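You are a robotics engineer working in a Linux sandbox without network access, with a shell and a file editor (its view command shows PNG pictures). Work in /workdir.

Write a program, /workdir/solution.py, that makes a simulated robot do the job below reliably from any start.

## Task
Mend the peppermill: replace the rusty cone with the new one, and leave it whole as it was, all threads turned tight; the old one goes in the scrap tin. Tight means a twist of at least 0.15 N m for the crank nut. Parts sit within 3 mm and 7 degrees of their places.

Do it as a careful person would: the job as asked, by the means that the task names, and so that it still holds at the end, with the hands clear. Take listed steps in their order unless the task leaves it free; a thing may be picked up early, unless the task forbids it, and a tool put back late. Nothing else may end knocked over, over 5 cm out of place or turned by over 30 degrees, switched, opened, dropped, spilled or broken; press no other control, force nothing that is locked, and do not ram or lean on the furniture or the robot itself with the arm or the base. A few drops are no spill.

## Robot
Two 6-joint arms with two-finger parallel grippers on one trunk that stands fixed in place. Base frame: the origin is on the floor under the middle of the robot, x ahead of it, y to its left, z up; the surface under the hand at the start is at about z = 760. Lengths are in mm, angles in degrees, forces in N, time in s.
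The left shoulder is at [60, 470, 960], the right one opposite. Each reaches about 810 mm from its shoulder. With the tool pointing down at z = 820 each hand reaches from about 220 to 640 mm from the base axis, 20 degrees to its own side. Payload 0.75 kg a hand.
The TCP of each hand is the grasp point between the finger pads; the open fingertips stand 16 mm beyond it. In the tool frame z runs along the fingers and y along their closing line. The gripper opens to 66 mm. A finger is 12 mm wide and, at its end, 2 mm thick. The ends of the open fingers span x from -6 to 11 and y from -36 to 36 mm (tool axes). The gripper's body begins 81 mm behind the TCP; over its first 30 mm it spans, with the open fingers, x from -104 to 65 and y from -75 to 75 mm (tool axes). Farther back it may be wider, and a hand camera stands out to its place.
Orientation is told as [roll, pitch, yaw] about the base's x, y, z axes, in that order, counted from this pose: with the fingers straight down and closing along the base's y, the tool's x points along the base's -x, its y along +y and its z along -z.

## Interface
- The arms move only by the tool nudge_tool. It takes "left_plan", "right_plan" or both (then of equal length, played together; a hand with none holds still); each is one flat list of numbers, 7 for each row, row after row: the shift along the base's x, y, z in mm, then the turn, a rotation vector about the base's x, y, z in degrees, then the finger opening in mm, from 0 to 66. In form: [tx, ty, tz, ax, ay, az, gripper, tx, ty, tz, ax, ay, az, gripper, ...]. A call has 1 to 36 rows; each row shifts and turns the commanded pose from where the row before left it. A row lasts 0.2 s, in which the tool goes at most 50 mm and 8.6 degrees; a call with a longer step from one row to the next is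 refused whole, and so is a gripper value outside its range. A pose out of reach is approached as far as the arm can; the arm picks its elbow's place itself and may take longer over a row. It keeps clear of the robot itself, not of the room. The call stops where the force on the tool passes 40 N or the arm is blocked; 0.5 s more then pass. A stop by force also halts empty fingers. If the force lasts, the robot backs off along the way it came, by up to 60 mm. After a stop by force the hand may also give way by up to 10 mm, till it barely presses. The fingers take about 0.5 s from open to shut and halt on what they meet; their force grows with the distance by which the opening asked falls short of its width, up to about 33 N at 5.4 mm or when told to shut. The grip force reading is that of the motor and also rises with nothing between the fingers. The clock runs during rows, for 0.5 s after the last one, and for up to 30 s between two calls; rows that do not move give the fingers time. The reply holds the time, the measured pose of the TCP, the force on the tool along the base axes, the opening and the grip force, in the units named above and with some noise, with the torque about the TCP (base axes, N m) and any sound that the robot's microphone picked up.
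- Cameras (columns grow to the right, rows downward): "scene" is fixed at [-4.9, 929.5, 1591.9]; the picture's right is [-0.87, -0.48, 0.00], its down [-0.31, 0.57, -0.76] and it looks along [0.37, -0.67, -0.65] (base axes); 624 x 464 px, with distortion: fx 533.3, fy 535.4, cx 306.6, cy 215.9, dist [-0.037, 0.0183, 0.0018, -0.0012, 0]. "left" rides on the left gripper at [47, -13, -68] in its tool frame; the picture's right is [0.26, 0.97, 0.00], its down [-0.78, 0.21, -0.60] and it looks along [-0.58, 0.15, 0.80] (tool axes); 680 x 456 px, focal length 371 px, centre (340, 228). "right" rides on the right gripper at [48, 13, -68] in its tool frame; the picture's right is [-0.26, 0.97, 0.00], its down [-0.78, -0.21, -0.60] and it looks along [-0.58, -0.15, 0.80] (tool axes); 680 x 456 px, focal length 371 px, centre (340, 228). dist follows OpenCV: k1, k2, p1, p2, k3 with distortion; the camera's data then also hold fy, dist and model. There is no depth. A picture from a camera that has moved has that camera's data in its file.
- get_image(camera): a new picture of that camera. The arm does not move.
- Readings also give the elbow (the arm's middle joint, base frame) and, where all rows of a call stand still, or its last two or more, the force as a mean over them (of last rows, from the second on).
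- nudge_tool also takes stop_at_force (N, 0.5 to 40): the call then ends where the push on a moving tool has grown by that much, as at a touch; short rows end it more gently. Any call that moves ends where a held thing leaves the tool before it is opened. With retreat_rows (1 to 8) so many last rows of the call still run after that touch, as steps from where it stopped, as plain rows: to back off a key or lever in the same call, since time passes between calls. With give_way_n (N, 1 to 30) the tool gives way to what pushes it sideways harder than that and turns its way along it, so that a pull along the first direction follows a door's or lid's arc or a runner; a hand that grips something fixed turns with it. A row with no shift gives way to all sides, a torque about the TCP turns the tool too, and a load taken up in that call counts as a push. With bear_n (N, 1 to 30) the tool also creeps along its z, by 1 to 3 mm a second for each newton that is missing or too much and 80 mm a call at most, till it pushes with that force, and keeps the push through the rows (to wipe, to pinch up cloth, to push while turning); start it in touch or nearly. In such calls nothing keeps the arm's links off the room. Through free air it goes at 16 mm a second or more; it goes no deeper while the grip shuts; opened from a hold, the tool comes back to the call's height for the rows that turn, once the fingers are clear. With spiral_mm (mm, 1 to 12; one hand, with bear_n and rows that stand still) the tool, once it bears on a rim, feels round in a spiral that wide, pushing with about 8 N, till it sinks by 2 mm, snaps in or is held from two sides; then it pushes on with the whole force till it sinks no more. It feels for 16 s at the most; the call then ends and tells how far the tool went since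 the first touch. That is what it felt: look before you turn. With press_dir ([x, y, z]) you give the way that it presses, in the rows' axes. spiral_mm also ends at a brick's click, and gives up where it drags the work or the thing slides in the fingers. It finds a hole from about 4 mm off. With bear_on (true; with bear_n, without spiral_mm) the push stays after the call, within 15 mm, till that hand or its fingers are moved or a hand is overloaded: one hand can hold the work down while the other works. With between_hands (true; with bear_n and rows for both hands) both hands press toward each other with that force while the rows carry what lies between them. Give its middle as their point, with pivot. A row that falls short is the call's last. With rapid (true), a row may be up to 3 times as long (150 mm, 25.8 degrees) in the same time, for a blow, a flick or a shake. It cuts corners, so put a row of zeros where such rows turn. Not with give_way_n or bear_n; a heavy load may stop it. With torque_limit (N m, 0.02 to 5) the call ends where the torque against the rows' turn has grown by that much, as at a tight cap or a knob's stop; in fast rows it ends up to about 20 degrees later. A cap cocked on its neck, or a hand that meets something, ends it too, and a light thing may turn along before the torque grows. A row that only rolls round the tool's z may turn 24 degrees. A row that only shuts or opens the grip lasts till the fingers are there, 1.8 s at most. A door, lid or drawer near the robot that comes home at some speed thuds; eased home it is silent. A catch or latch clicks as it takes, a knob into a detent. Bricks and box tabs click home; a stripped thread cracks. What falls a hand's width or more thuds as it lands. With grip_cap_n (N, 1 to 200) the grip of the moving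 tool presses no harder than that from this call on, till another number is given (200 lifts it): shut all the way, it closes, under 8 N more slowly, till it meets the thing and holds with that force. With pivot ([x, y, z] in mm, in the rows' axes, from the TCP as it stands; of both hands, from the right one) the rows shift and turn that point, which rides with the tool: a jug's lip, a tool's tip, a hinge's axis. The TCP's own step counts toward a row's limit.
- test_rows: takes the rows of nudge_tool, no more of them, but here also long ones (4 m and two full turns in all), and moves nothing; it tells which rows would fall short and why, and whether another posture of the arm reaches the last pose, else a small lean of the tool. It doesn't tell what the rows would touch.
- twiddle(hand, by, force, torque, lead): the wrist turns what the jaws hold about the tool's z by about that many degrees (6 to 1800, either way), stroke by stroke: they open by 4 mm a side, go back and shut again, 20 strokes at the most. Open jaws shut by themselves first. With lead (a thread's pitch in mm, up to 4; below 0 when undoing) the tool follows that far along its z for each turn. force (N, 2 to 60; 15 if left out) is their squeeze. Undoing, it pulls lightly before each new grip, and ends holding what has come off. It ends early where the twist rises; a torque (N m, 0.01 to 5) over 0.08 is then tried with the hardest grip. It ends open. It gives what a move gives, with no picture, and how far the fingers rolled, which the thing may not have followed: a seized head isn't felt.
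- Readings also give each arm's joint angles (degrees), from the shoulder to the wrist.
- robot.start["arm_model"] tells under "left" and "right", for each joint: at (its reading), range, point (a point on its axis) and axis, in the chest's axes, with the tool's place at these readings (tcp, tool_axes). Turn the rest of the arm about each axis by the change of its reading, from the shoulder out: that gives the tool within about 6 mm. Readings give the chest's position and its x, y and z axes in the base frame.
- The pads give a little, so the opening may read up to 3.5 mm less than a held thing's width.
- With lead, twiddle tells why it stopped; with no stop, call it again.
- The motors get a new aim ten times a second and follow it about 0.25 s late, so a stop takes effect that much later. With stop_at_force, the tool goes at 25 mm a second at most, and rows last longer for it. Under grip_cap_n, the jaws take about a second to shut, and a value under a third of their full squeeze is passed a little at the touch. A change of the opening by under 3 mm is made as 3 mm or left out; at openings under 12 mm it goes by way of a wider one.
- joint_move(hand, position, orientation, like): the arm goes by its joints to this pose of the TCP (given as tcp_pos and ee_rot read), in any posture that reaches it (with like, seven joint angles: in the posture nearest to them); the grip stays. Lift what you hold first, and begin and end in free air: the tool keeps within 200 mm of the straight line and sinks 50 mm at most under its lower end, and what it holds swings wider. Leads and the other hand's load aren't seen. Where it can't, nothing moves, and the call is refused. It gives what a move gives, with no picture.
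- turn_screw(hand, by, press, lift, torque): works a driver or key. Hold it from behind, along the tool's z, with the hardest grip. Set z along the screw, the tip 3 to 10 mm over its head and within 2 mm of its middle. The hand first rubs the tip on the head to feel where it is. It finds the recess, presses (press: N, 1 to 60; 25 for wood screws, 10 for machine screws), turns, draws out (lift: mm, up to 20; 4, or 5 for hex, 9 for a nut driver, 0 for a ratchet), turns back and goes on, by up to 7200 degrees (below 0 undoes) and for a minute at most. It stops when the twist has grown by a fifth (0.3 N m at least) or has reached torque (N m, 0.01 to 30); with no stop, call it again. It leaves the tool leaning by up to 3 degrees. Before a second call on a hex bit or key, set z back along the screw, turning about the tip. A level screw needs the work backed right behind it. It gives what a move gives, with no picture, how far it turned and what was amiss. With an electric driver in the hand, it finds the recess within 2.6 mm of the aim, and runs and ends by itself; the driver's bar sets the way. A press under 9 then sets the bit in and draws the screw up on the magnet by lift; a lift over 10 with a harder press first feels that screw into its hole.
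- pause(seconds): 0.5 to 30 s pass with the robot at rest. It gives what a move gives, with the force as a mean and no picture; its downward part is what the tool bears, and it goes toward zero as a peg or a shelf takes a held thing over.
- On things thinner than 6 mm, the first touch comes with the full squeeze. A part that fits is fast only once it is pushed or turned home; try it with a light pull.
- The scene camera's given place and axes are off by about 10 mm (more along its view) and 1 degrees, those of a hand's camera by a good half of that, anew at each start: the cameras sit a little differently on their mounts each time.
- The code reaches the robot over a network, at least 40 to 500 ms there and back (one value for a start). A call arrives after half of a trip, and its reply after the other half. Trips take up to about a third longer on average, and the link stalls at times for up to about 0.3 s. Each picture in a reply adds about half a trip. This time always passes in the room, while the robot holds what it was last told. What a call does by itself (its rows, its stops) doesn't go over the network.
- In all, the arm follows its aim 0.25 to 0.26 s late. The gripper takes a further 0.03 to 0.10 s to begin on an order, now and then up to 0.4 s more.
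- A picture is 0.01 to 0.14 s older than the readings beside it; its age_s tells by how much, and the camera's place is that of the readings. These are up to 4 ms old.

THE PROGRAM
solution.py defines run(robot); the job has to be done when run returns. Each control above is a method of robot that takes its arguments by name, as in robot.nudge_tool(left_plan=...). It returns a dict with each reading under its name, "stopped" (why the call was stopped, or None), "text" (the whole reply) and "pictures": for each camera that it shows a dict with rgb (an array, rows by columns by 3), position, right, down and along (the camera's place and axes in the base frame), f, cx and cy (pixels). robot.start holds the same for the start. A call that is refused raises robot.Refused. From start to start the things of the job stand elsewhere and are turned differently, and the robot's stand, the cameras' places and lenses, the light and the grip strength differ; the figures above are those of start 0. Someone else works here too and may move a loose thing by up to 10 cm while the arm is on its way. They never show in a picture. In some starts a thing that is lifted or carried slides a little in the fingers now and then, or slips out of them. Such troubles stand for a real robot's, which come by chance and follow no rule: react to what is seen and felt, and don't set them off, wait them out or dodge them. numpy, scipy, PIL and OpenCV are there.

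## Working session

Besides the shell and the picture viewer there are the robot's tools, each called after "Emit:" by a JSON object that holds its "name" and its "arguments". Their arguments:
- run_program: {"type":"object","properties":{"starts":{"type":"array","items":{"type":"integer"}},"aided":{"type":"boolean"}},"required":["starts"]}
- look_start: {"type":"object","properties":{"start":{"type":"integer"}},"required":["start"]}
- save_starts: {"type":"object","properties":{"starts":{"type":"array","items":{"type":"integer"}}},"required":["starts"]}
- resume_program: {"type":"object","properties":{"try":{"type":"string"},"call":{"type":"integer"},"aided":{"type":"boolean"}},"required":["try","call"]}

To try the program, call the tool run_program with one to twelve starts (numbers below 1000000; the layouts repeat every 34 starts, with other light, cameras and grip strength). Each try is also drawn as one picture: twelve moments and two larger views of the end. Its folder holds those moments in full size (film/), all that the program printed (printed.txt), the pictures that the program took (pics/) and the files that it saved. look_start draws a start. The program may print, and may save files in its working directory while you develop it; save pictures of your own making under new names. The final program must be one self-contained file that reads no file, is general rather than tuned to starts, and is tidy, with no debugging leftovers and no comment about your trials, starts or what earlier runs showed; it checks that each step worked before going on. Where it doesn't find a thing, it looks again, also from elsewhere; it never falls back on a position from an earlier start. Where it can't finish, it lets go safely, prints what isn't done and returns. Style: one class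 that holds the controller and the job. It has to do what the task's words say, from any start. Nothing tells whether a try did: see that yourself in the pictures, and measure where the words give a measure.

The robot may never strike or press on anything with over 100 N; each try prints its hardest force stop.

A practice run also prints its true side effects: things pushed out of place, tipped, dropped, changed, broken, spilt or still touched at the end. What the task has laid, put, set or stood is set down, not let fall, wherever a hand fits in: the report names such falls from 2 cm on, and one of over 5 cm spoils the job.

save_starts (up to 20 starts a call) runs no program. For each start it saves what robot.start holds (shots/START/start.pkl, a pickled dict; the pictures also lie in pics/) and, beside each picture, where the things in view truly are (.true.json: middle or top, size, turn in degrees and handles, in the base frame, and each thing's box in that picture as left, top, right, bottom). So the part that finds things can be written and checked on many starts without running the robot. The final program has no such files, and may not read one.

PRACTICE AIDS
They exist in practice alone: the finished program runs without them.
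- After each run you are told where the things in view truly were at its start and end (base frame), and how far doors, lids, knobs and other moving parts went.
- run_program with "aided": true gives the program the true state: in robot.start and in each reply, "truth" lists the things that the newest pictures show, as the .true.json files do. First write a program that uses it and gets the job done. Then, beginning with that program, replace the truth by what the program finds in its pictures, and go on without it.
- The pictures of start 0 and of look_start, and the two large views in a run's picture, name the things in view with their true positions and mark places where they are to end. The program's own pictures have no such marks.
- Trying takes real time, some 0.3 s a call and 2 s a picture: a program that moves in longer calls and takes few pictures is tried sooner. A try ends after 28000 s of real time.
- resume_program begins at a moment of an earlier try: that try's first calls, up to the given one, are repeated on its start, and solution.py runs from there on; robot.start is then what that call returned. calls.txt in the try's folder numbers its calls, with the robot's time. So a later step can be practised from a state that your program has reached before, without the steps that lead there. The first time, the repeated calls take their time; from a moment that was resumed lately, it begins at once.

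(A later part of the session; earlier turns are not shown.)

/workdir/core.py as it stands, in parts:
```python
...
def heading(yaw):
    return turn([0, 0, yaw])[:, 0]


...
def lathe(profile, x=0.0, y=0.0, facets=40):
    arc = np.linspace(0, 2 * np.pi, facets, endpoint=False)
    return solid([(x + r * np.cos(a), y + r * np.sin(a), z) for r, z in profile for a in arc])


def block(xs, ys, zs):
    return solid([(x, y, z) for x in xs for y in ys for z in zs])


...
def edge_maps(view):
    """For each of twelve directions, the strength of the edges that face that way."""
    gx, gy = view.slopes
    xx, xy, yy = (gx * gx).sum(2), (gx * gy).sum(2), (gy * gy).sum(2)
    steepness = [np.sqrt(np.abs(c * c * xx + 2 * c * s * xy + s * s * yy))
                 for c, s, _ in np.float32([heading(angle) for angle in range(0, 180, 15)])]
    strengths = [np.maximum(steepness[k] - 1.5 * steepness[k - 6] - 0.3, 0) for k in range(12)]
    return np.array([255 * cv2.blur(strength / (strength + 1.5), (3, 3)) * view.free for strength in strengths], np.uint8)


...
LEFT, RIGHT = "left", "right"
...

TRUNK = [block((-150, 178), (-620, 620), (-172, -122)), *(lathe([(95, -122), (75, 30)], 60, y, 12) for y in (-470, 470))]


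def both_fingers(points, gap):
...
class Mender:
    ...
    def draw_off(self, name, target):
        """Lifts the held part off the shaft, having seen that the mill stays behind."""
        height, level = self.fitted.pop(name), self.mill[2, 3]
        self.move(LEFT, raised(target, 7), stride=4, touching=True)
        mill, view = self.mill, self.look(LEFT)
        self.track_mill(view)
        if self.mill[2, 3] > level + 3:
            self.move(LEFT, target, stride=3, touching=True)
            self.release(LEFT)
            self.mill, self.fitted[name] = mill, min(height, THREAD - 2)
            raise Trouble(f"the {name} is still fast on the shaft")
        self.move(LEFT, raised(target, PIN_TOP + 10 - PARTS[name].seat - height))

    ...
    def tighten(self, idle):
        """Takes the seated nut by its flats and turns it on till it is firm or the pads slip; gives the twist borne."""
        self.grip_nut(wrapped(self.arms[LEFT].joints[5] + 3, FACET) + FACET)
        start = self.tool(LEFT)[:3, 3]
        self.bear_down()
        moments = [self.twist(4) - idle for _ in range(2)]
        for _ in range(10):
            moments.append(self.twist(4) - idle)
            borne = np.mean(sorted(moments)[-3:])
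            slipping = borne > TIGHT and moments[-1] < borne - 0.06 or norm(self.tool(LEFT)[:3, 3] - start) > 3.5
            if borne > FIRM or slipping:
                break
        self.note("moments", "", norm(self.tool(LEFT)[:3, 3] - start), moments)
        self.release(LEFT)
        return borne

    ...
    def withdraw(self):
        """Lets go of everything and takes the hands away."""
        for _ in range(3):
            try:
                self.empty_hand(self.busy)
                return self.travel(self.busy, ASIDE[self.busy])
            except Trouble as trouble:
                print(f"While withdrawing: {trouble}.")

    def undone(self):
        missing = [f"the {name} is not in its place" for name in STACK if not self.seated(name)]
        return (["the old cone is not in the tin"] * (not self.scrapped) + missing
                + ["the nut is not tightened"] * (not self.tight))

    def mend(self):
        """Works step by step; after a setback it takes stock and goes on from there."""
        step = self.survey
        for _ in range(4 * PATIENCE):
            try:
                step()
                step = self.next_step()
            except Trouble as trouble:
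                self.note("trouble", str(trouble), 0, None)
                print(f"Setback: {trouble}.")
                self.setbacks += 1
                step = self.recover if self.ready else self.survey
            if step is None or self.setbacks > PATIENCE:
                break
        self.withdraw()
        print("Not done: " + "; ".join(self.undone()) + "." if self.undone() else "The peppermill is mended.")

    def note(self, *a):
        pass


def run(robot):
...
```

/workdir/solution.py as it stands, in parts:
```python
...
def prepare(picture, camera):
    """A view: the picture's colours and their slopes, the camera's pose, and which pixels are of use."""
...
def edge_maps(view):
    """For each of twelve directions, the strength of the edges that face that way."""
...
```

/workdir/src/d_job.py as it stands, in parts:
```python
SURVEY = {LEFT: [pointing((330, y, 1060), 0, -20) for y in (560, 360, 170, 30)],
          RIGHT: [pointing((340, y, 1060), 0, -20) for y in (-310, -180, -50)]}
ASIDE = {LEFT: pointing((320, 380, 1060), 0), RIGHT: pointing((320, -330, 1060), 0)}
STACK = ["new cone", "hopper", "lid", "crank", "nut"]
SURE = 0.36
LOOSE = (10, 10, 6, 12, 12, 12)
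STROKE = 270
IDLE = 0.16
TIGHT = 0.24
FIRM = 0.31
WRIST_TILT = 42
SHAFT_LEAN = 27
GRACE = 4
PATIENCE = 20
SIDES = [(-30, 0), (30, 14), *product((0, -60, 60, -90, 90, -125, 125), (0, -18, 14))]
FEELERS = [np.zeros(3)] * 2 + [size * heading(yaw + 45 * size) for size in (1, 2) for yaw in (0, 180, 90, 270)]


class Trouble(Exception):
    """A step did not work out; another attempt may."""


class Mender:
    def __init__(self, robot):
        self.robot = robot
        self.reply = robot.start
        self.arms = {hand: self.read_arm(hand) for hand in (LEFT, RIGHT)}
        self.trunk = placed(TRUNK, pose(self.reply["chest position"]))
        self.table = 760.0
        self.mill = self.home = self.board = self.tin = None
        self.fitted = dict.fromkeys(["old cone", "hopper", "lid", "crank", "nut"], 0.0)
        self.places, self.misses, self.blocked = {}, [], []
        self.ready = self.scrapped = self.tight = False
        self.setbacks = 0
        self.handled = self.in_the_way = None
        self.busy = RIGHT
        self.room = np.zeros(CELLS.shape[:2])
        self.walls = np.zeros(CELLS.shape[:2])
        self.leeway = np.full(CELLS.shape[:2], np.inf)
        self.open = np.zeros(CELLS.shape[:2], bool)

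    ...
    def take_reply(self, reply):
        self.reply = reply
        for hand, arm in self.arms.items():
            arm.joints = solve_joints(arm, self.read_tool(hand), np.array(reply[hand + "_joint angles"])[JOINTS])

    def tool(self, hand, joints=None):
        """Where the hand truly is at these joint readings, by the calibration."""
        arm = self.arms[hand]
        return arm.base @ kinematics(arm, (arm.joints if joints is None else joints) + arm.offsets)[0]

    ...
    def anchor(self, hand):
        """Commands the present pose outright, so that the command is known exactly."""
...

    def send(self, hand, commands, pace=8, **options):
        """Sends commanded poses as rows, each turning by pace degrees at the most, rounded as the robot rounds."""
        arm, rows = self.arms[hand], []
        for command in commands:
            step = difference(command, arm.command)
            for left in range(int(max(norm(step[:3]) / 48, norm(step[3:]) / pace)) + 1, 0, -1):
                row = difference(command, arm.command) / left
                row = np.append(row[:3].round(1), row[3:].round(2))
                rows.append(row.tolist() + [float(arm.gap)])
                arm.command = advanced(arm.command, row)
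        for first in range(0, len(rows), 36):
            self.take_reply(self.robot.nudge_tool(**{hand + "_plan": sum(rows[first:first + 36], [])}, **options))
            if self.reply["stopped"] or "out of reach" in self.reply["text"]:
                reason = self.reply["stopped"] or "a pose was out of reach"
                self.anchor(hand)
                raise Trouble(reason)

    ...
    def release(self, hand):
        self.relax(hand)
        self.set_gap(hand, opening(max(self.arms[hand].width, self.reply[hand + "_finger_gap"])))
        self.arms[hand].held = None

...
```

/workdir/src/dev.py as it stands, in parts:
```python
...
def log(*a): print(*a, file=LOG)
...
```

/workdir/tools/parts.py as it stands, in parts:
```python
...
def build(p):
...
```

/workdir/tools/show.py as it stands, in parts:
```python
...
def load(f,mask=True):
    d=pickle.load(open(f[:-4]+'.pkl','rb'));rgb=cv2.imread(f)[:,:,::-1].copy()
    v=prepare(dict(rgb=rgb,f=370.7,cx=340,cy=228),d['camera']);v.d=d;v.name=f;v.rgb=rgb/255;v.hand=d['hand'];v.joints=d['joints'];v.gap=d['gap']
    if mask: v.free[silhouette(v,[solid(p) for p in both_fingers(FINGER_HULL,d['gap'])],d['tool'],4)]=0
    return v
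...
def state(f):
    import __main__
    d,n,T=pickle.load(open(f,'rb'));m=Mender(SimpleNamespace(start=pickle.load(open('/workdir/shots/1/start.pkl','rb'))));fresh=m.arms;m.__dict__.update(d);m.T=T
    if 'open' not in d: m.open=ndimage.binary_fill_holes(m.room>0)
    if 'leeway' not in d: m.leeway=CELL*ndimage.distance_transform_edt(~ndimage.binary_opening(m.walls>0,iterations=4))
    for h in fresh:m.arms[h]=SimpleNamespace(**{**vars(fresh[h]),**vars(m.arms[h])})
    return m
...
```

```bash
cd /workdir && for s in $(seq 110 121); do echo "== $s"; grep -E "TROUBLE|EXC" runs/044_start$s/log.txt | cut -c1-90; grep "moments" runs/044_start$s/log.txt | grep -v "moments 0.00" | cut -c1-100; grep -E "examine old cone|tin  " runs/044_start$s/log.txt | tail -2; done; python3 - <<'EOF'
import cv2, re, numpy as np
ims=[]
for s in (115,118):
    L=[l for l in open(f'/workdir/runs/044_start{s}/log.txt') if 'examine old cone' in l][-1]; n=int(L.split()[0][1:])
    ims.append(cv2.imread(f'/workdir/runs/044_start{s}/v{n:03d}.png'))
cv2.imwrite('/workdir/v/tins.png', np.hstack(ims))
EOF
```

```text
== 110
#731 moments 0.68 16 23 24 29 33 35
#354 examine old cone 0.34 [ 521.3 -210.4  765. ] yaw -32 tilt 1
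#359 tin  0.42 [ 518.2 -208.6  757.8] yaw 88 tilt 3
== 111
#411 TROUBLE stopped in row 5 (left hand): the held thing left the tool; the commanded pos
#474 TROUBLE stopped in row 5 (left hand): the held thing left the tool; the commanded pos
#832 moments 1.13 13 19 20 21 28 23 40 42
#347 examine old cone 0.27 [ 466.5 -214.5  767.8] yaw 2 tilt 1
#352 tin  0.50 [ 465.3 -212.7  757.9] yaw 97 tilt 3
== 112
#453 TROUBLE stopped in row 6 (left hand): the held thing left the tool; the commanded pos
#820 moments 1.15 14 22 24 28 33 40
#338 examine old cone 0.40 [429.9 -99.  765.1] yaw -145 tilt 1
#343 tin  0.54 [ 425.8 -101.1  758.4] yaw 66 tilt 3
== 113
#705 moments 0.76 17 17 23 29 36 39
#378 examine old cone 0.31 [ 508.  -126.9  764.7] yaw -113 tilt 1
#383 tin  0.48 [ 506.4 -127.3  758.2] yaw 73 tilt 2
== 114
#676 moments 2.17 16 23 26 27 34 31 31
#356 examine old cone 0.34 [ 435.8 -114.1  764.5] yaw 22 tilt 1
#361 tin  0.51 [ 436.3 -113.3  755.2] yaw 106 tilt 3
== 115
#671 moments 0.72 18 22 19 28 27 34 38
#318 examine old cone 0.33 [ 476.3 -142.2  763.4] yaw 9 tilt 0
#323 tin  0.58 [ 472.2 -145.1  755.3] yaw 114 tilt 2
== 116
#428 TROUBLE the crank is not where it was
#698 moments 0.64 18 30 31 33
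#322 examine old cone 0.35 [ 429.5 -169.7  762.4] yaw -121 tilt 1
#327 tin  0.53 [ 425.4 -170.2  755.5] yaw 120 tilt 0
== 117
#289 TROUBLE stopped in row 14 (left hand): the held thing left the tool; the commanded po
#377 TROUBLE stopped in row 7 (right hand): the held thing left the tool; the commanded po
#836 TROUBLE stopped in row 2 (left hand): the held thing left the tool; the commanded pos
#880 moments 0.92 10 13 16 23 25 35 39
#441 examine old cone 0.36 [ 404.9 -143.8  764. ] yaw -2 tilt 1
#446 tin  0.54 [ 404.2 -143.8  757.5] yaw 85 tilt 2
== 118
#695 moments 0.49 19 26 29 30 36
#345 examine old cone 0.33 [ 473.2 -184.5  765.8] yaw 7 tilt 1
#350 tin  0.57 [ 470.3 -184.3  758. ] yaw 101 tilt 3
== 119
#481 TROUBLE stopped in row 4 (left hand): the held thing left the tool; the commanded pos
#754 moments 1.65 27 30 34 32
#356 examine old cone 0.38 [ 414.4 -189.   763.4] yaw -134 tilt 1
#361 tin  0.47 [ 413.  -186.7  755.5] yaw 100 tilt 1
== 120
#755 moments 1.41 19 19 22 26 30 35 25 33
#355 examine old cone 0.34 [ 537.2 -155.6  767. ] yaw -106 tilt 1
#360 tin  0.53 [ 537.4 -155.9  759.8] yaw 118 tilt 0
== 121
#70 TROUBLE stopped in row 3 (left hand): the held thing left the tool; the commanded pose
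#721 moments 0.51 17 21 26 31 37
#377 examine old cone 0.30 [ 418.6 -207.7  764.5] yaw -134 tilt 0
#382 tin  0.44 [ 418.3 -208.6  758.7] yaw 86 tilt 2
```

View /workdir/v/tins.png

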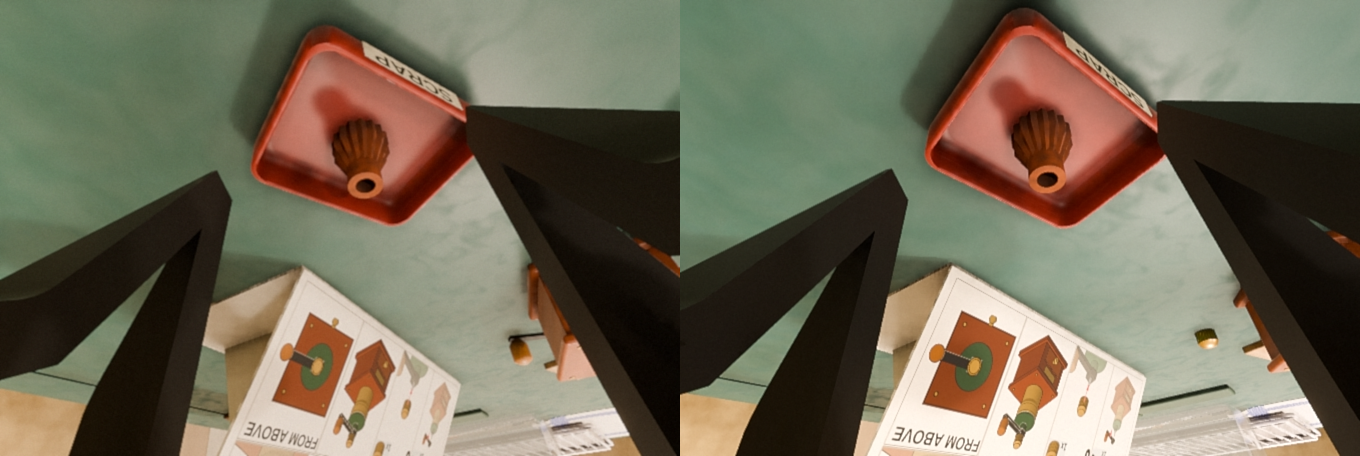

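```bash
cd /workdir && ls runs/044_start121 | grep -v -E "^v[0-9]|^state" ; tail -12 runs/044_start121/calls.txt | cut -c1-200; grep -n "self.note" src/[a-e]_*.py | cut -c1-130; awk 'length>120 {print FILENAME": "FNR": "length}' src/[a-e]_*.py; python3 -c "import pyflakes" 2>&1; python3 -c "import pycodestyle" 2>&1
```

```text
calls.pkl
calls.txt
film
film.png
log.txt
pics
printed.txt
settle.txt
solution.py
717 1248.5 s nudge_tool
718 1249.3 s nudge_tool
719 1250.2 s nudge_tool
720 1251.0 s nudge_tool
721 1251.8 s nudge_tool
722 1252.5 s nudge_tool
723 1254.2 s nudge_tool
724 1255.8 s nudge_tool
725 1257.6 s nudge_tool
726 1259.4 s nudge_tool
727 1261.0 s nudge_tool
728 1264.5 s nudge_tool
src/d_job.py:193:            self.note("settle", hand, attempt, error)
src/e_job.py:93:        self.note("examine", name, score, place)
src/e_job.py:138:                self.note("tin", "", score, tin)
src/e_job.py:159:        self.note("mill", "", score, place)
src/e_job.py:183:        self.note("shaft", name, score, place)
src/e_job.py:196:        self.note("grip", arm.held, score, place)
src/e_job.py:316:            self.note("hover", name, score, place)
src/e_job.py:330:        self.note("closed", name, 0, target)
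src/e_job.py:371:        self.note("down", name, stuck or 0, target)
src/e_job.py:413:            self.note("aimed", name, 0, raised(target, height))
src/e_job.py:416:            self.note("lowered", name, stuck or 0, target)
src/e_job.py:472:            self.note("nut", "", height, self.over_nut(roll))
src/e_job.py:508:            self.note("moments", "", 0, [self.reply["left_moment"][2]])
src/e_job.py:545:            self.note("moments", "", 0, moments[-steps:])
src/e_job.py:569:        self.note("moments", "", norm(self.tool(LEFT)[:3, 3] - start), moments)
src/e_job.py:685:                self.note("trouble", str(trouble), 0, None)
src/b_shapes.py: 158: 122
src/c_models.py: 39: 121
Traceback (most recent call last):
  File "<string>", line 1, in <module>
    import pyflakes
ModuleNotFoundError: No module named 'pyflakes'
Traceback (most recent call last):
  File "<string>", line 1, in <module>
    import pycodestyle
ModuleNotFoundError: No module named 'pycodestyle'
```

```bash
cd /workdir && awk -F'[# ]' '$2>=60 && $2<=100' runs/044_start121/log.txt | cut -c1-140; echo; awk -F'[# ]' '$2>=822 && $2<=880' runs/044_start117/log.txt | cut -c1-140
```

```text
#64 closed new cone 0.00 err [ 0.2 -0.6 -0.6 -0.2  0.3  0. ] F [0.2, -0.3, -0.2] gap 17.1
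#66 grip new cone 0.48 [-0.2 -0.3  0.9  1.4  2.8 -2.6]
#68 grip new cone 0.41 [-0.1 -0.1  0.2 -0.1  0.1 -0.2]
#70 TROUBLE stopped in row 3 (left hand): the held thing left the tool; the commanded pose is now the measured one
#76 mill  0.56 [-0.5  0.5  0.5  0.   0.1  0. ]
#79 mill  0.76 [-0.1  0.  -0.2  0.1  0.1 -0. ]
#86 mill  0.68 [-0.7  0.3 -0.2  0.1  0.2 -0. ]
#86 shaft nut 0.53 [-0.   0.  -0.1  0.2  0.1 -0.1]
#89 nut  -0.14 err [ 0.7 -0.3 -1.1  0.1 -0.3 -0.2] F [3.0, -1.5, 0.5] gap 22.9
#91 moments 0.00 -18
#95 mill  0.67 [-0.5  0.6 -0.   0.1  0.2  0.1]
#95 shaft nut 0.59 [ 0.  -0.  -0.2  0.7  0.1  0. ]
#97 nut  -0.25 err [ 0.3 -0.3 -0.7  0.1 -0.1 -0.1] F [3.1, -3.6, 2.3] gap 22.9
#99 moments 0.00 -14

#825 mill  0.61 [-0.2  0.4 -0.1  0.   0.1 -0.3]
#825 shaft nut 0.50 [-0.2  0.4 -0.5 -0.3  0.4  0. ]
#836 TROUBLE stopped in row 2 (left hand): the held thing left the tool; the commanded pose is now the measured one
#842 mill  0.48 [ 0.2 -0.4  0.6  0.2  0.  -0.1]
#844 shaft nut 0.71 [ 0.3  0.1 -0.3 -0.4  0.3 -0. ]
#844 mill  0.56 [-0.1  0.6  0.3  0.2  0.1  0.3]
#844 shaft nut 0.72 [ 0.1  0.  -0.7 -0.3  0.2  0. ]
#847 mill  0.79 [-0.5  1.  -0.5  0.3  0.2 -0.3]
#854 mill  0.63 [ 0.2  0.6 -0.4 -0.   0.  -0.1]
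#854 shaft nut 0.48 [-0.2  0.3 -0.5 -0.7  0.7 -0.1]
#857 nut  -0.54 err [ 0.  -0.3  0.3 -0.1 -0.3  0.1] F [-1.8, 3.1, 0.2] gap 21.6
#858 moments 0.00 29
#862 mill  0.67 [ 0.3 -0.2  0.3  0.2  0.1  0.2]
#862 shaft nut 0.55 [-0.   0.4 -0.5 -0.4  0.5 -0. ]
#865 nut  -0.48 err [ 1.4  0.3 -0.2 -0.1 -0.7 -0.1] F [7.6, -8.7, 4.0] gap 21.6
#872 nut  -0.48 err [ 0.9  0.2 -0.   0.2 -0.4 -0.2] F [-2.8, 4.1, -0.1] gap 21.6
#880 moments 0.92 10 13 16 23 25 35 39
```

```bash
cd /workdir && rm -rf src_bak_044 && cp -r src src_bak_044 && grep -n "options" src/[a-e]_*.py && python3 - <<'EOF'
def sub(f, a, b):
    s = open(f).read(); assert s.count(a) == 1, (f, a, s.count(a)); open(f, 'w').write(s.replace(a, b))
B, C, D, E = 'src/b_shapes.py', 'src/c_models.py', 'src/d_job.py', 'src/e_job.py'
sub(B, '''    return np.array([255 * cv2.blur(strength / (strength + 1.5), (3, 3)) * view.free for strength in strengths], np.uint8)
''', '''    return np.uint8([255 * cv2.blur(strength / (strength + 1.5), (3, 3)) * view.free for strength in strengths])
''')
sub(C, '''TRUNK = [block((-150, 178), (-620, 620), (-172, -122)), *(lathe([(95, -122), (75, 30)], 60, y, 12) for y in (-470, 470))]
''', '''TRUNK = [block((-150, 178), (-620, 620), (-172, -122)),
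         *(lathe([(95, -122), (75, 30)], 60, y, 12) for y in (-470, 470))]
''')
sub(D, "    def send(self, hand, commands, pace=8, **options):", "    def send(self, hand, commands, pace=8):")
sub(D, '''            self.take_reply(self.robot.nudge_tool(**{hand + "_plan": sum(rows[first:first + 36], [])}, **options))
            if self.reply["stopped"] or "out of reach" in self.reply["text"]:
                reason = self.reply["stopped"] or "a pose was out of reach"
                self.anchor(hand)
''', '''            try:
                self.take_reply(self.robot.nudge_tool(**{hand + "_plan": sum(rows[first:first + 36], [])}))
                reason = self.reply["stopped"] or "a pose was out of reach" * ("out of reach" in self.reply["text"])
            except self.robot.Refused as refusal:
                reason = f"the move was refused: {refusal}"
            if reason:
                self.anchor(hand)
''')
sub(D, '''        self.setbacks = 0
''', '''        self.setbacks, self.borne = 0, 0.0
''')
sub(D, '''STACK = ["new cone", "hopper", "lid", "crank", "nut"]
SURE = 0.36
LOOSE = (10, 10, 6, 12, 12, 12)
STROKE = 270
IDLE = 0.16
TIGHT = 0.24
FIRM = 0.31
WRIST_TILT = 42
SHAFT_LEAN = 27
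GRACE = 4
PATIENCE = 20
SIDES = [(-30, 0), (30, 14), *product((0, -60, 60, -90, 90, -125, 125), (0, -18, 14))]
FEELERS = [np.zeros(3)] * 2 + [size * heading(yaw + 45 * size) for size in (1, 2) for yaw in (0, 180, 90, 270)]
''', '''SIDES = [(-30, 0), (30, 14), *product((0, -60, 60, -90, 90, -125, 125), (0, -18, 14))]
SURE = 0.36
LOOSE = (10, 10, 6, 12, 12, 12)

# Handling: the parts from the bottom up, how far the hand may lean at the table and at the shaft, how much of its
# ease it may give up for a part that sits a little askew, and the offsets at which a part that is held up is tried.

STACK = ["new cone", "hopper", "lid", "crank", "nut"]
WRIST_TILT = 42
SHAFT_LEAN = 27
GRACE = 4
FEELERS = [np.zeros(3)] * 2 + [size * heading(yaw + 45 * size) for size in (1, 2) for yaw in (0, 180, 90, 270)]
PATIENCE = 20

# The nut is turned in strokes. Of the moment that is read, in N m, up to IDLE is the wrist's own friction; beyond
# that, TIGHT is the least that is accepted and FIRM is the aim.

STROKE = 270
IDLE = 0.16
TIGHT = 0.24
FIRM = 0.31
''')
sub(D, '''SURVEY = {LEFT:''', '''# Looking: the poses from which the table is surveyed, where a hand waits, the swings and leans for a close look,
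# the score at which the fit of a large thing is believed, and how far a loose part may be from a guess.

SURVEY = {LEFT:''')
sub(D, '''class Mender:
''', '''class Mender:
    """The controller of both arms and the job. The left hand works on the mill, the right one serves the tin."""

''')
sub(E, '''            borne = np.mean(sorted(moments)[-3:])
            slipping = borne > TIGHT and moments[-1] < borne - 0.06 or norm(self.tool(LEFT)[:3, 3] - start) > 3.5
            if borne > FIRM or slipping:
                break
''', '''            self.borne = np.mean(sorted(moments)[-3:])
            slipping = self.borne > max(TIGHT, moments[-1] + 0.06) or norm(self.tool(LEFT)[:3, 3] - start) > 3.5
            if self.borne > FIRM or slipping:
                break
''')
sub(E, '''        self.release(LEFT)
        return borne
''', '''        self.release(LEFT)
        return self.borne
''')
sub(E, '''            except Trouble as trouble:
                self.note("trouble"''', '''            except (Trouble, ValueError) as trouble:
                self.note("trouble"''')
sub(E, '''        print("Not done: " + "; ".join(self.undone()) + "." if self.undone() else "The peppermill is mended.")
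''', '''        if self.undone():
            print("Not done: " + "; ".join(self.undone()) + ".")
        else:
            print(f"The peppermill is mended; its nut bore a twist of {self.borne:.2f} N m.")
''')
EOF
cat > build.sh <<'EOF'
#!/bin/bash
# build.sh [exp-file] [state.pkl]: dev build;  build.sh final: final build (notes stripped)
cd /workdir
cat src/[a-e]_*.py > core.py
if [ "$1" = final ]; then
  python3 - <<'PY'
import re
s = open('core.py').read()
s = s.replace('''
    def note(self, *a):
        pass
''', '')
s = re.sub(r'(?m)^ *self\.note\(.*\n', '', s)
assert 'note(' not in s
open('solution.py', 'w').write(s)
PY
else
  cat core.py src/dev.py src/${1:-exp}.py > solution.py
  if [ -n "$2" ]; then echo "STATE = '$(base64 -w0 $2)'" >> solution.py; fi
fi
python3 -m py_compile solution.py
EOF
./build.sh final && cat > tools/lint.py <<'EOF'
import ast, re, collections
s = open('/workdir/solution.py').read(); t = ast.parse(s)
loads = collections.Counter(n.id for n in ast.walk(t) if isinstance(n, ast.Name) and isinstance(n.ctx, ast.Load))
attrs = collections.Counter(n.attr for n in ast.walk(t) if isinstance(n, ast.Attribute) and isinstance(n.ctx, ast.Load))
for n in t.body:
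    names = [n.name] if isinstance(n, (ast.FunctionDef, ast.ClassDef)) else [x.id for g in getattr(n, 'targets', []) for x in ast.walk(g) if isinstance(x, ast.Name)]
    if isinstance(n, (ast.Import, ast.ImportFrom)): names = [a.asname or a.name for a in n.names]
    for k in names:
        if not loads[k] and k != 'run': print('unused global', k)
    if isinstance(n, ast.ClassDef):
        for f in n.body:
            if isinstance(f, ast.FunctionDef) and not attrs[f.name] and f.name != '__init__': print('unused method', f.name)
for f in ast.walk(t):
    if isinstance(f, ast.FunctionDef):
        st = {n.id for n in ast.walk(f) if isinstance(n, ast.Name) and isinstance(n.ctx, ast.Store)} | {a.arg for a in f.args.args}
        ld = {n.id for n in ast.walk(f) if isinstance(n, ast.Name) and isinstance(n.ctx, ast.Load)}
        for k in st - ld - {'_', 'self'}: print('unused local', f.name, k)
for n in ast.walk(t):
    if isinstance(n, ast.Attribute) and isinstance(n.ctx, ast.Store) and not attrs[n.attr]: print('unused attr', n.attr)
    if isinstance(n, ast.Call) and getattr(n.func, 'id', '') == 'SimpleNamespace':
        for k in n.keywords:
            if k.arg and not attrs[k.arg]: print('unused field', k.arg)
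for i, l in enumerate(s.split('\n')):
    if len(l) > 120 or l != l.rstrip(): print('line', i + 1, len(l))
print('blank runs', [s[:m.start()].count('\n') for m in re.finditer(r'\n\n\n\n', s)], 'lines', s.count('\n'))
EOF
python3 tools/lint.py; tail -32 solution.py
```

```text
src/d_job.py:118:    def send(self, hand, commands, pace=8, **options):
src/d_job.py:129:            self.take_reply(self.robot.nudge_tool(**{hand + "_plan": sum(rows[first:first + 36], [])}, **options))
blank runs [] lines 1771
                self.empty_hand(self.busy)
                return self.travel(self.busy, ASIDE[self.busy])
            except Trouble as trouble:
                print(f"While withdrawing: {trouble}.")

    def undone(self):
        missing = [f"the {name} is not in its place" for name in STACK if not self.seated(name)]
        return (["the old cone is not in the tin"] * (not self.scrapped) + missing
                + ["the nut is not tightened"] * (not self.tight))

    def mend(self):
        """Works step by step; after a setback it takes stock and goes on from there."""
        step = self.survey
        for _ in range(4 * PATIENCE):
            try:
                step()
                step = self.next_step()
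            except (Trouble, ValueError) as trouble:
                print(f"Setback: {trouble}.")
                self.setbacks += 1
                step = self.recover if self.ready else self.survey
            if step is None or self.setbacks > PATIENCE:
                break
        self.withdraw()
        if self.undone():
            print("Not done: " + "; ".join(self.undone()) + ".")
        else:
            print(f"The peppermill is mended; its nut bore a twist of {self.borne:.2f} N m.")


def run(robot):
    Mender(robot).mend()
```

```bash
cd /workdir && python3 - <<'EOF'
import pickle, solution as S, numpy as np
s = pickle.load(open('shots/1/start.pkl', 'rb'))
v = S.prepare(s['pictures']['left'], np.eye(4)); m = S.edge_maps(v); print(m.shape, m.dtype, m.max())
EOF
grep -n -E "open\(|pickle|truth|import os|debug" solution.py; cp solution.py final_045.py
```

```text
(12, 456, 680) uint8 234
```

Emit:
{"name": "run_program", "arguments": {"starts": [122,123,124,125,126,127,128,129,130,131,132,133], "aided": false}}

```text
start 122: the program ran to its end; ended at 1716 s after 855 calls; force stops 0; side effects: none; picture: runs/045_start122/film.png
truly, at the start (base frame, mm): peppermill middle [457.0, 103.0, 851.0], turned -96.0 degrees; new cone middle [505.0, 305.0, 789.0], turned 21.0 degrees; brass hopper middle [463.0, 102.0, 868.0], turned -96.0 degrees; hopper lid middle [463.0, 102.0, 906.0], turned -96.0 degrees; mill crank middle [459.0, 69.0, 938.0], turned -96.0 degrees; crank nut middle [463.0, 102.0, 940.0], turned -96.0 degrees; scrap top [483.0, -207.0, 764.0], turned -94.0 degrees; scrap tin middle [483.0, -207.0, 772.0], turned -94.0 degrees; tea towel middle [500.0, 909.0, 761.0], its own corners [[375.0, 1145.0,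 761.0], [326.0, 725.0, 761.0], [617.0, 682.0, 767.0], [668.0, 1099.0, 761.0]], 100% lying open
truly, at the end (base frame, mm): peppermill middle [455.0, 116.0, 851.0], turned -100.0 degrees; brass hopper middle [461.0, 114.0, 868.0], turned -123.0 degrees; hopper lid middle [461.0, 115.0, 906.0], turned -13.0 degrees; mill crank middle [453.0, 82.0, 938.0], turned -103.0 degrees; crank nut middle [460.0, 115.0, 940.0], turned 85.0 degrees; rusty cone middle [492.0, -203.0, 783.0], turned -53.0 degrees; scrap top [483.0, -207.0, 764.0], turned -94.0 degrees; spares board middle [456.0, 304.0, 771.0], turned -92.0 degrees; scrap tin middle [483.0, -207.0, 772.0], turned -94.0 degrees
truly, parts that move: nutcracker lever turns from 0 (shut) to 100 (open) degrees: 100 at the start, 100 to 100 on the way, 100 at the end
Setback: stopped in row 17 (left hand): the held thing left the tool; the commanded pose is now the measured one.
Setback: the hopper is not where it was.
The peppermill is mended; its nut bore a twist of 0.36 N m.

start 123: the program ran to its end; ended at 1240 s after 702 calls; force stops 0; side effects: none; picture: runs/045_start123/film.png
truly, at the start (base frame, mm): peppermill middle [374.0, 103.0, 851.0], turned -100.0 degrees; new cone middle [426.0, 274.0, 789.0], turned -4.0 degrees; brass hopper middle [380.0, 102.0, 868.0], turned -100.0 degrees; hopper lid middle [380.0, 102.0, 906.0], turned -100.0 degrees; mill crank middle [374.0, 69.0, 938.0], turned -100.0 degrees; crank nut middle [380.0, 102.0, 940.0], turned -100.0 degrees; scrap top [417.0, -150.0, 764.0], turned -78.0 degrees; scrap tin middle [417.0, -150.0, 772.0], turned -78.0 degrees; spares board middle [444.0, 322.0, 771.0], turned -72.0 degrees
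truly, at the end (base frame, mm): peppermill middle [369.0, 112.0, 851.0], turned -97.0 degrees; brass hopper middle [374.0, 111.0, 868.0], turned -133.0 degrees; hopper lid middle [374.0, 111.0, 906.0], turned -94.0 degrees; mill crank middle [368.0, 78.0, 938.0], turned -101.0 degrees; crank nut middle [375.0, 111.0, 940.0], turned 86.0 degrees; rusty cone middle [419.0, -151.0, 783.0], turned -132.0 degrees; scrap top [417.0, -150.0, 764.0], turned -78.0 degrees; spares board middle [444.0, 322.0, 771.0], turned -72.0 degrees; scrap tin middle [417.0, -150.0, 772.0], turned -78.0 degrees
Setback: stopped in row 6 (left hand): the held thing left the tool; the commanded pose is now the measured one.
The peppermill is mended; its nut bore a twist of 0.33 N m.

start 124: the program ran to its end; ended at 1406 s after 825 calls; force stops 0; side effects: none; picture: runs/045_start124/film.png
truly, at the start (base frame, mm): peppermill middle [365.0, 98.0, 851.0], turned -110.0 degrees; new cone middle [356.0, 372.0, 784.0], turned -57.0 degrees; brass hopper middle [371.0, 96.0, 868.0], turned -110.0 degrees; hopper lid middle [371.0, 96.0, 906.0], turned -110.0 degrees; mill crank middle [359.0, 65.0, 938.0], turned -110.0 degrees; crank nut middle [371.0, 96.0, 940.0], turned -110.0 degrees; scrap top [430.0, -157.0, 764.0], turned -93.0 degrees; scrap tin middle [430.0, -157.0, 772.0], turned -93.0 degrees; spares board middle [417.0, 353.0, 771.0], turned -98.0 degrees; peppermill leaflet middle [665.0, 195.0, 893.0], turned -90.0 degrees
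truly, at the end (base frame, mm): peppermill middle [364.0, 104.0, 851.0], turned -110.0 degrees; brass hopper middle [370.0, 102.0, 868.0], turned -104.0 degrees; hopper lid middle [369.0, 102.0, 906.0], turned -109.0 degrees; mill crank middle [356.0, 72.0, 938.0], turned -114.0 degrees; crank nut middle [369.0, 102.0, 940.0], turned 82.0 degrees; rusty cone middle [431.0, -156.0, 783.0], turned -163.0 degrees; scrap top [430.0, -157.0, 764.0], turned -93.0 degrees; spares board middle [417.0, 353.0, 771.0], turned -98.0 degrees; scrap tin middle [430.0, -157.0, 772.0], turned -93.0 degrees; peppermill leaflet middle [665.0, 195.0, 893.0], turned -90.0 degrees
Setback: stopped in row 17 (left hand): the held thing left the tool; the commanded pose is now the measured one.
Setback: stopped in row 5 (left hand): the held thing left the tool; the commanded pose is now the measured one.
Setback: the hand cannot get at the new cone.
The peppermill is mended; its nut bore a twist of 0.31 N m.

start 125: the program ran to its end; ended at 1209 s after 727 calls; force stops 0; side effects: none; picture: runs/045_start125/film.png
truly, at the start (base frame, mm): peppermill middle [441.0, 116.0, 851.0], turned -101.0 degrees; new cone middle [474.0, 272.0, 789.0], turned 54.0 degrees; brass hopper middle [447.0, 115.0, 868.0], turned -101.0 degrees; hopper lid middle [447.0, 115.0, 906.0], turned -101.0 degrees; mill crank middle [441.0, 82.0, 938.0], turned -101.0 degrees; crank nut middle [447.0, 115.0, 940.0], turned -101.0 degrees; scrap top [452.0, -211.0, 764.0], turned -59.0 degrees; spares board middle [448.0, 321.0, 771.0], turned -101.0 degrees; scrap tin middle [452.0, -211.0, 772.0], turned -59.0 degrees; peppermill leaflet middle [709.0, 101.0, 893.0],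 turned -92.0 degrees
truly, at the end (base frame, mm): peppermill middle [437.0, 120.0, 851.0], turned -102.0 degrees; brass hopper middle [443.0, 118.0, 868.0], turned -102.0 degrees; hopper lid middle [443.0, 119.0, 906.0], turned -102.0 degrees; mill crank middle [433.0, 86.0, 938.0], turned -107.0 degrees; crank nut middle [443.0, 118.0, 940.0], turned 90.0 degrees; rusty cone middle [455.0, -209.0, 783.0], turned -159.0 degrees; scrap top [452.0, -211.0, 764.0], turned -59.0 degrees; spares board middle [448.0, 321.0, 771.0], turned -101.0 degrees; scrap tin middle [452.0, -211.0, 772.0], turned -59.0 degrees
The peppermill is mended; its nut bore a twist of 0.35 N m.

start 126: the program ran to its end; ended at 1325 s after 750 calls; force stops 0; side effects: none; picture: runs/045_start126/film.png
truly, at the start (base frame, mm): peppermill middle [402.0, 136.0, 851.0], turned -75.0 degrees; new cone middle [430.0, 375.0, 784.0], turned 124.0 degrees; brass hopper middle [408.0, 138.0, 868.0], turned -75.0 degrees; hopper lid middle [408.0, 138.0, 906.0], turned -75.0 degrees; mill crank middle [416.0, 105.0, 938.0], turned -75.0 degrees; crank nut middle [408.0, 138.0, 940.0], turned -75.0 degrees; scrap top [426.0, -102.0, 764.0], turned -119.0 degrees; scrap tin middle [426.0, -102.0, 772.0], turned -119.0 degrees; spares board middle [418.0, 443.0, 771.0], turned -101.0 degrees; peppermill leaflet middle [706.0, 158.0, 893.0], turned -91.0 degrees
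truly, at the end (base frame, mm): peppermill middle [397.0, 141.0, 851.0], turned -83.0 degrees; brass hopper middle [403.0, 142.0, 868.0], turned -83.0 degrees; hopper lid middle [404.0, 142.0, 906.0], turned -83.0 degrees; mill crank middle [406.0, 109.0, 938.0], turned -86.0 degrees; crank nut middle [403.0, 142.0, 940.0], turned 99.0 degrees; rusty cone middle [428.0, -101.0, 783.0], turned -110.0 degrees; scrap top [426.0, -102.0, 764.0], turned -119.0 degrees; spares board middle [419.0, 443.0, 771.0], turned -101.0 degrees; scrap tin middle [426.0, -102.0, 772.0], turned -119.0 degrees
The peppermill is mended; its nut bore a twist of 0.37 N m.

start 127: the program ran to its end; ended at 1345 s after 730 calls; force stops 0; side effects: none; picture: runs/045_start127/film.png
truly, at the start (base frame, mm): peppermill middle [349.0, 38.0, 851.0], turned -123.0 degrees; new cone middle [346.0, 362.0, 789.0], turned -97.0 degrees; brass hopper middle [354.0, 35.0, 868.0], turned -123.0 degrees; hopper lid middle [354.0, 35.0, 906.0], turned -123.0 degrees; mill crank middle [336.0, 6.0, 938.0], turned -123.0 degrees; crank nut middle [354.0, 35.0, 940.0], turned -123.0 degrees; scrap top [427.0, -166.0, 764.0], turned -104.0 degrees; scrap tin middle [427.0, -166.0, 772.0], turned -104.0 degrees; spares board middle [379.0, 373.0, 771.0], turned -97.0 degrees
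truly, at the end (base frame, mm): peppermill middle [348.0, 45.0, 851.0], turned -125.0 degrees; brass hopper middle [352.0, 42.0, 868.0], turned -126.0 degrees; hopper lid middle [352.0, 42.0, 906.0], turned -127.0 degrees; mill crank middle [331.0, 16.0, 938.0], turned -129.0 degrees; crank nut middle [352.0, 42.0, 940.0], turned 67.0 degrees; rusty cone middle [427.0, -165.0, 783.0], turned -160.0 degrees; scrap top [427.0, -166.0, 764.0], turned -104.0 degrees; spares board middle [379.0, 373.0, 771.0], turned -97.0 degrees; scrap tin middle [427.0, -166.0, 772.0], turned -104.0 degrees
The peppermill is mended; its nut bore a twist of 0.30 N m.

start 128: the program ran to its end; ended at 1261 s after 706 calls; force stops 0; side effects: none; picture: runs/045_start128/film.png
truly, at the start (base frame, mm): peppermill middle [421.0, 119.0, 851.0], turned -82.0 degrees; new cone middle [364.0, 385.0, 789.0], turned 139.0 degrees; brass hopper middle [427.0, 119.0, 868.0], turned -82.0 degrees; hopper lid middle [427.0, 119.0, 906.0], turned -82.0 degrees; mill crank middle [432.0, 86.0, 938.0], turned -82.0 degrees; crank nut middle [427.0, 119.0, 940.0], turned -82.0 degrees; scrap top [421.0, -131.0, 764.0], turned -67.0 degrees; spares board middle [387.0, 411.0, 771.0], turned -66.0 degrees; scrap tin middle [421.0, -131.0, 772.0], turned -67.0 degrees; peppermill leaflet middle [660.0, 141.0, 893.0], turned -90.0 degrees
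truly, at the end (base frame, mm): peppermill middle [419.0, 123.0, 851.0], turned -84.0 degrees; brass hopper middle [425.0, 123.0, 868.0], turned -83.0 degrees; hopper lid middle [425.0, 124.0, 906.0], turned -117.0 degrees; mill crank middle [426.0, 91.0, 938.0], turned -88.0 degrees; crank nut middle [425.0, 124.0, 940.0], turned 164.0 degrees; rusty cone middle [422.0, -128.0, 783.0], turned -72.0 degrees; scrap top [421.0, -131.0, 764.0], turned -67.0 degrees; spares board middle [387.0, 411.0, 771.0], turned -66.0 degrees; scrap tin middle [421.0, -131.0, 772.0], turned -67.0 degrees
Setback: the old cone is not where it was.
The peppermill is mended; its nut bore a twist of 0.35 N m.

start 129: the program ran to its end; ended at 1498 s after 723 calls; force stops 0; side effects: none; picture: runs/045_start129/film.png
truly, at the start (base frame, mm): peppermill middle [424.0, 137.0, 851.0], turned -58.0 degrees; new cone middle [446.0, 341.0, 784.0], turned 82.0 degrees; brass hopper middle [429.0, 141.0, 868.0], turned -58.0 degrees; hopper lid middle [429.0, 141.0, 906.0], turned -58.0 degrees; mill crank middle [447.0, 112.0, 938.0], turned -58.0 degrees; crank nut middle [429.0, 141.0, 940.0], turned -58.0 degrees; scrap top [534.0, -190.0, 764.0], turned -74.0 degrees; spares board middle [516.0, 356.0, 771.0], turned -106.0 degrees; scrap tin middle [534.0, -190.0, 772.0], turned -74.0 degrees
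truly, at the end (base frame, mm): peppermill middle [427.0, 137.0, 851.0], turned -59.0 degrees; brass hopper middle [433.0, 140.0, 868.0], turned -43.0 degrees; hopper lid middle [433.0, 140.0, 906.0], turned -14.0 degrees; mill crank middle [448.0, 110.0, 938.0], turned -63.0 degrees; crank nut middle [433.0, 140.0, 940.0], turned 124.0 degrees; rusty cone middle [539.0, -189.0, 783.0], turned -112.0 degrees; scrap top [534.0, -190.0, 764.0], turned -74.0 degrees; spares board middle [517.0, 356.0, 771.0], turned -106.0 degrees; scrap tin middle [534.0, -190.0, 772.0], turned -74.0 degrees
truly, parts that move: nutcracker lever turns from 0 (shut) to 100 (open) degrees: 100 at the start, 100 to 100 on the way, 100 at the end
The peppermill is mended; its nut bore a twist of 0.29 N m.

start 130: the program ran to its end; ended at 1183 s after 673 calls; force stops 0; side effects: none; picture: runs/045_start130/film.png
truly, at the start (base frame, mm): peppermill middle [333.0, 54.0, 851.0], turned -79.0 degrees; new cone middle [372.0, 345.0, 789.0], turned 80.0 degrees; brass hopper middle [339.0, 55.0, 868.0], turned -79.0 degrees; hopper lid middle [339.0, 55.0, 906.0], turned -79.0 degrees; mill crank middle [345.0, 22.0, 938.0], turned -79.0 degrees; crank nut middle [339.0, 55.0, 940.0], turned -79.0 degrees; scrap top [363.0, -154.0, 764.0], turned -97.0 degrees; scrap tin middle [363.0, -154.0, 772.0], turned -97.0 degrees; spares board middle [389.0, 318.0, 771.0], turned -66.0 degrees; peppermill leaflet middle [628.0, 202.0, 893.0], turned -79.0 degrees
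truly, at the end (base frame, mm): peppermill middle [333.0, 59.0, 851.0], turned -82.0 degrees; brass hopper middle [339.0, 59.0, 868.0], turned -36.0 degrees; hopper lid middle [339.0, 59.0, 906.0], turned -81.0 degrees; mill crank middle [342.0, 26.0, 938.0], turned -84.0 degrees; crank nut middle [339.0, 60.0, 940.0], turned 155.0 degrees; rusty cone middle [368.0, -152.0, 783.0], turned -112.0 degrees; scrap top [363.0, -154.0, 764.0], turned -97.0 degrees; spares board middle [389.0, 318.0, 771.0], turned -66.0 degrees; scrap tin middle [363.0, -154.0, 772.0], turned -97.0 degrees; peppermill leaflet middle [628.0, 202.0, 893.0], turned -79.0 degrees
The peppermill is mended; its nut bore a twist of 0.32 N m.

start 131: the program ran to its end; ended at 1317 s after 777 calls; force stops 0; side effects: none; picture: runs/045_start131/film.png
truly, at the start (base frame, mm): peppermill middle [429.0, 79.0, 851.0], turned -89.0 degrees; new cone middle [371.0, 341.0, 789.0], turned 5.0 degrees; brass hopper middle [435.0, 79.0, 868.0], turned -89.0 degrees; hopper lid middle [435.0, 79.0, 906.0], turned -89.0 degrees; mill crank middle [436.0, 46.0, 938.0], turned -89.0 degrees; crank nut middle [435.0, 79.0, 940.0], turned -89.0 degrees; scrap top [390.0, -160.0, 764.0], turned -81.0 degrees; scrap tin middle [390.0, -160.0, 772.0], turned -81.0 degrees; spares board middle [417.0, 379.0, 771.0], turned -93.0 degrees; peppermill leaflet middle [654.0, 136.0, 893.0], turned -96.0 degrees
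truly, at the end (base frame, mm): peppermill middle [427.0, 87.0, 851.0], turned -91.0 degrees; brass hopper middle [434.0, 87.0, 868.0], turned -107.0 degrees; hopper lid middle [434.0, 87.0, 906.0], turned -92.0 degrees; mill crank middle [430.0, 54.0, 938.0], turned -95.0 degrees; crank nut middle [433.0, 87.0, 940.0], turned 175.0 degrees; rusty cone middle [393.0, -158.0, 783.0], turned -132.0 degrees; scrap top [390.0, -160.0, 764.0], turned -81.0 degrees; spares board middle [417.0, 379.0, 771.0], turned -93.0 degrees; scrap tin middle [390.0, -160.0, 772.0], turned -81.0 degrees
Setback: the nut is not where it was.
The peppermill is mended; its nut bore a twist of 0.32 N m.

start 132: the program ran to its end; ended at 1236 s after 750 calls; force stops 0; side effects: none; picture: runs/045_start132/film.png
truly, at the start (base frame, mm): peppermill middle [430.0, 69.0, 851.0], turned -77.0 degrees; new cone middle [398.0, 378.0, 789.0], turned 80.0 degrees; brass hopper middle [436.0, 71.0, 868.0], turned -77.0 degrees; hopper lid middle [436.0, 71.0, 906.0], turned -77.0 degrees; mill crank middle [443.0, 38.0, 938.0], turned -77.0 degrees; crank nut middle [436.0, 71.0, 940.0], turned -77.0 degrees; scrap top [374.0, -161.0, 764.0], turned -80.0 degrees; scrap tin middle [374.0, -161.0, 772.0], turned -80.0 degrees; spares board middle [363.0, 353.0, 771.0], turned -74.0 degrees
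truly, at the end (base frame, mm): peppermill middle [425.0, 84.0, 851.0], turned -76.0 degrees; brass hopper middle [431.0, 86.0, 868.0], turned 59.0 degrees; hopper lid middle [430.0, 86.0, 906.0], turned -92.0 degrees; mill crank middle [436.0, 53.0, 938.0], turned -81.0 degrees; crank nut middle [430.0, 86.0, 940.0], turned -154.0 degrees; rusty cone middle [377.0, -156.0, 783.0], turned -112.0 degrees; scrap top [374.0, -161.0, 764.0], turned -80.0 degrees; spares board middle [363.0, 353.0, 771.0], turned -74.0 degrees; scrap tin middle [374.0, -161.0, 772.0], turned -80.0 degrees
The peppermill is mended; its nut bore a twist of 0.33 N m.

start 133: the program ran to its end; ended at 1425 s after 729 calls; force stops 0; side effects: none; picture: runs/045_start133/film.png
truly, at the start (base frame, mm): peppermill middle [396.0, 112.0, 851.0], turned -98.0 degrees; new cone middle [448.0, 359.0, 789.0], turned 14.0 degrees; brass hopper middle [402.0, 112.0, 868.0], turned -98.0 degrees; hopper lid middle [402.0, 112.0, 906.0], turned -98.0 degrees; mill crank middle [397.0, 78.0, 938.0], turned -98.0 degrees; crank nut middle [402.0, 112.0, 940.0], turned -98.0 degrees; scrap top [422.0, -185.0, 764.0], turned -85.0 degrees; spares board middle [451.0, 308.0, 771.0], turned -121.0 degrees; scrap tin middle [422.0, -185.0, 772.0], turned -85.0 degrees; peppermill leaflet middle [713.0, 96.0, 893.0], turned -89.0 degrees
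truly, at the end (base frame, mm): peppermill middle [389.0, 117.0, 851.0], turned -101.0 degrees; brass hopper middle [394.0, 115.0, 868.0], turned -100.0 degrees; hopper lid middle [394.0, 115.0, 906.0], turned -101.0 degrees; mill crank middle [386.0, 83.0, 938.0], turned -106.0 degrees; crank nut middle [395.0, 115.0, 940.0], turned 87.0 degrees; rusty cone middle [421.0, -186.0, 783.0], turned -142.0 degrees; scrap top [422.0, -185.0, 764.0], turned -85.0 degrees; spares board middle [451.0, 308.0, 771.0], turned -121.0 degrees; scrap tin middle [422.0, -185.0, 772.0], turned -85.0 degrees
Setback: stopped in row 17 (left hand): the held thing left the tool; the commanded pose is now the measured one.
The peppermill is mended; its nut bore a twist of 0.34 N m.
```

```bash
cd /workdir && cmp solution.py final_045.py && ls runs/045_start122/pics | head -5; ls runs/045_start122/pics | wc -l; ls runs/045_start122/film; python3 - <<'EOF'
import json, glob, pickle
for f in glob.glob('/workdir/shots/1/pics/*scene*.true.json'):
    d = json.load(open(f)); d = d if isinstance(d, list) else d.get('things', d)
    for t in d: print({k: v for k, v in t.items() if k in ('name', 'goal', 'goals', 'place', 'to')}, [k for k in t if k not in ('name',)])
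EOF
```

```text
000_left.json
000_left.png
000_right.json
000_right.png
000_scene.json
286
00_0s.png
01_51s.png
02_98s.png
03_189s.png
04_267s.png
05_425s.png
06_587s.png
07_852s.png
08_1007s.png
09_1247s.png
10_1459s.png
11_1716s.png
{'name': 'peppermill'} ['centre', 'size', 'yaw', 'tilt', 'foot_top_z', 'box']
{'name': 'new cone'} ['centre', 'size', 'yaw', 'tilt', 'foot_top_z', 'box']
{'name': 'brass hopper'} ['centre', 'size', 'yaw', 'tilt', 'foot_top_z', 'box']
{'name': 'hopper lid'} ['centre', 'size', 'yaw', 'tilt', 'foot_top_z', 'box']
{'name': 'mill crank'} ['centre', 'size', 'yaw', 'tilt', 'foot_top_z', 'box']
{'name': 'crank nut'} ['centre', 'size', 'yaw', 'tilt', 'foot_top_z', 'box']
{'name': 'scrap'} ['top', 'size', 'yaw']
{'name': 'spares board'} ['centre', 'size', 'yaw', 'tilt', 'foot_top_z', 'box']
{'name': 'scrap tin'} ['centre', 'size', 'yaw', 'tilt', 'foot_top_z', 'box']
```

```bash
cd /workdir && cat > tools/verify.py <<'EOF'
import sys, glob, json, cv2, numpy as np
mills = {122:(463,102),123:(380,102),124:(371,96),125:(447,115),126:(408,138),127:(354,35),128:(427,119),129:(429,141),130:(339,55),131:(435,79),132:(436,71),133:(402,112)}
cones, ends = [], []
for s, (x, y) in mills.items():
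    fs = sorted(glob.glob(f'runs/045_start{s}/pics/*.png'), key=lambda f: int(f.split('/')[-1].split('_')[0]))
    def crop(f, z, half):
        j = json.load(open(f[:-4] + '.json')); p = np.array([x, y + 4, z]) - j['position']
        u, v, w = (p @ np.array(j[k]) for k in ('right', 'down', 'along'))
        c = (340 + 371 * u / w, 228 + 371 * v / w); im = cv2.getRectSubPix(cv2.imread(f), (2 * half, 2 * half), c)
        im = cv2.resize((255 * (im / 255) ** 0.75).astype(np.uint8), (210, 210), interpolation=cv2.INTER_CUBIC); cv2.putText(im, str(s), (3, 16), 0, .55, (255, 255, 255), 2)
        return im, np.hypot(*p[:2])
    last = max(i for i, f in enumerate(fs) if 'right' in f)
    for i in range(last + 1, len(fs)):
        if crop(fs[i], 880, 90)[1] < 75: break
    while crop(fs[i + 1], 880, 90)[1] < 75: i += 1
    cones.append(crop(fs[i + 1], 875, 95)[0]); ends.append(crop(fs[-1], 925, 200)[0])
cv2.imwrite('v/verify.png', np.vstack([np.hstack(g[k:k + 6]) for g in (cones, ends) for k in (0, 6)]))
EOF
python3 tools/verify.py
```

```text
(no output)
```

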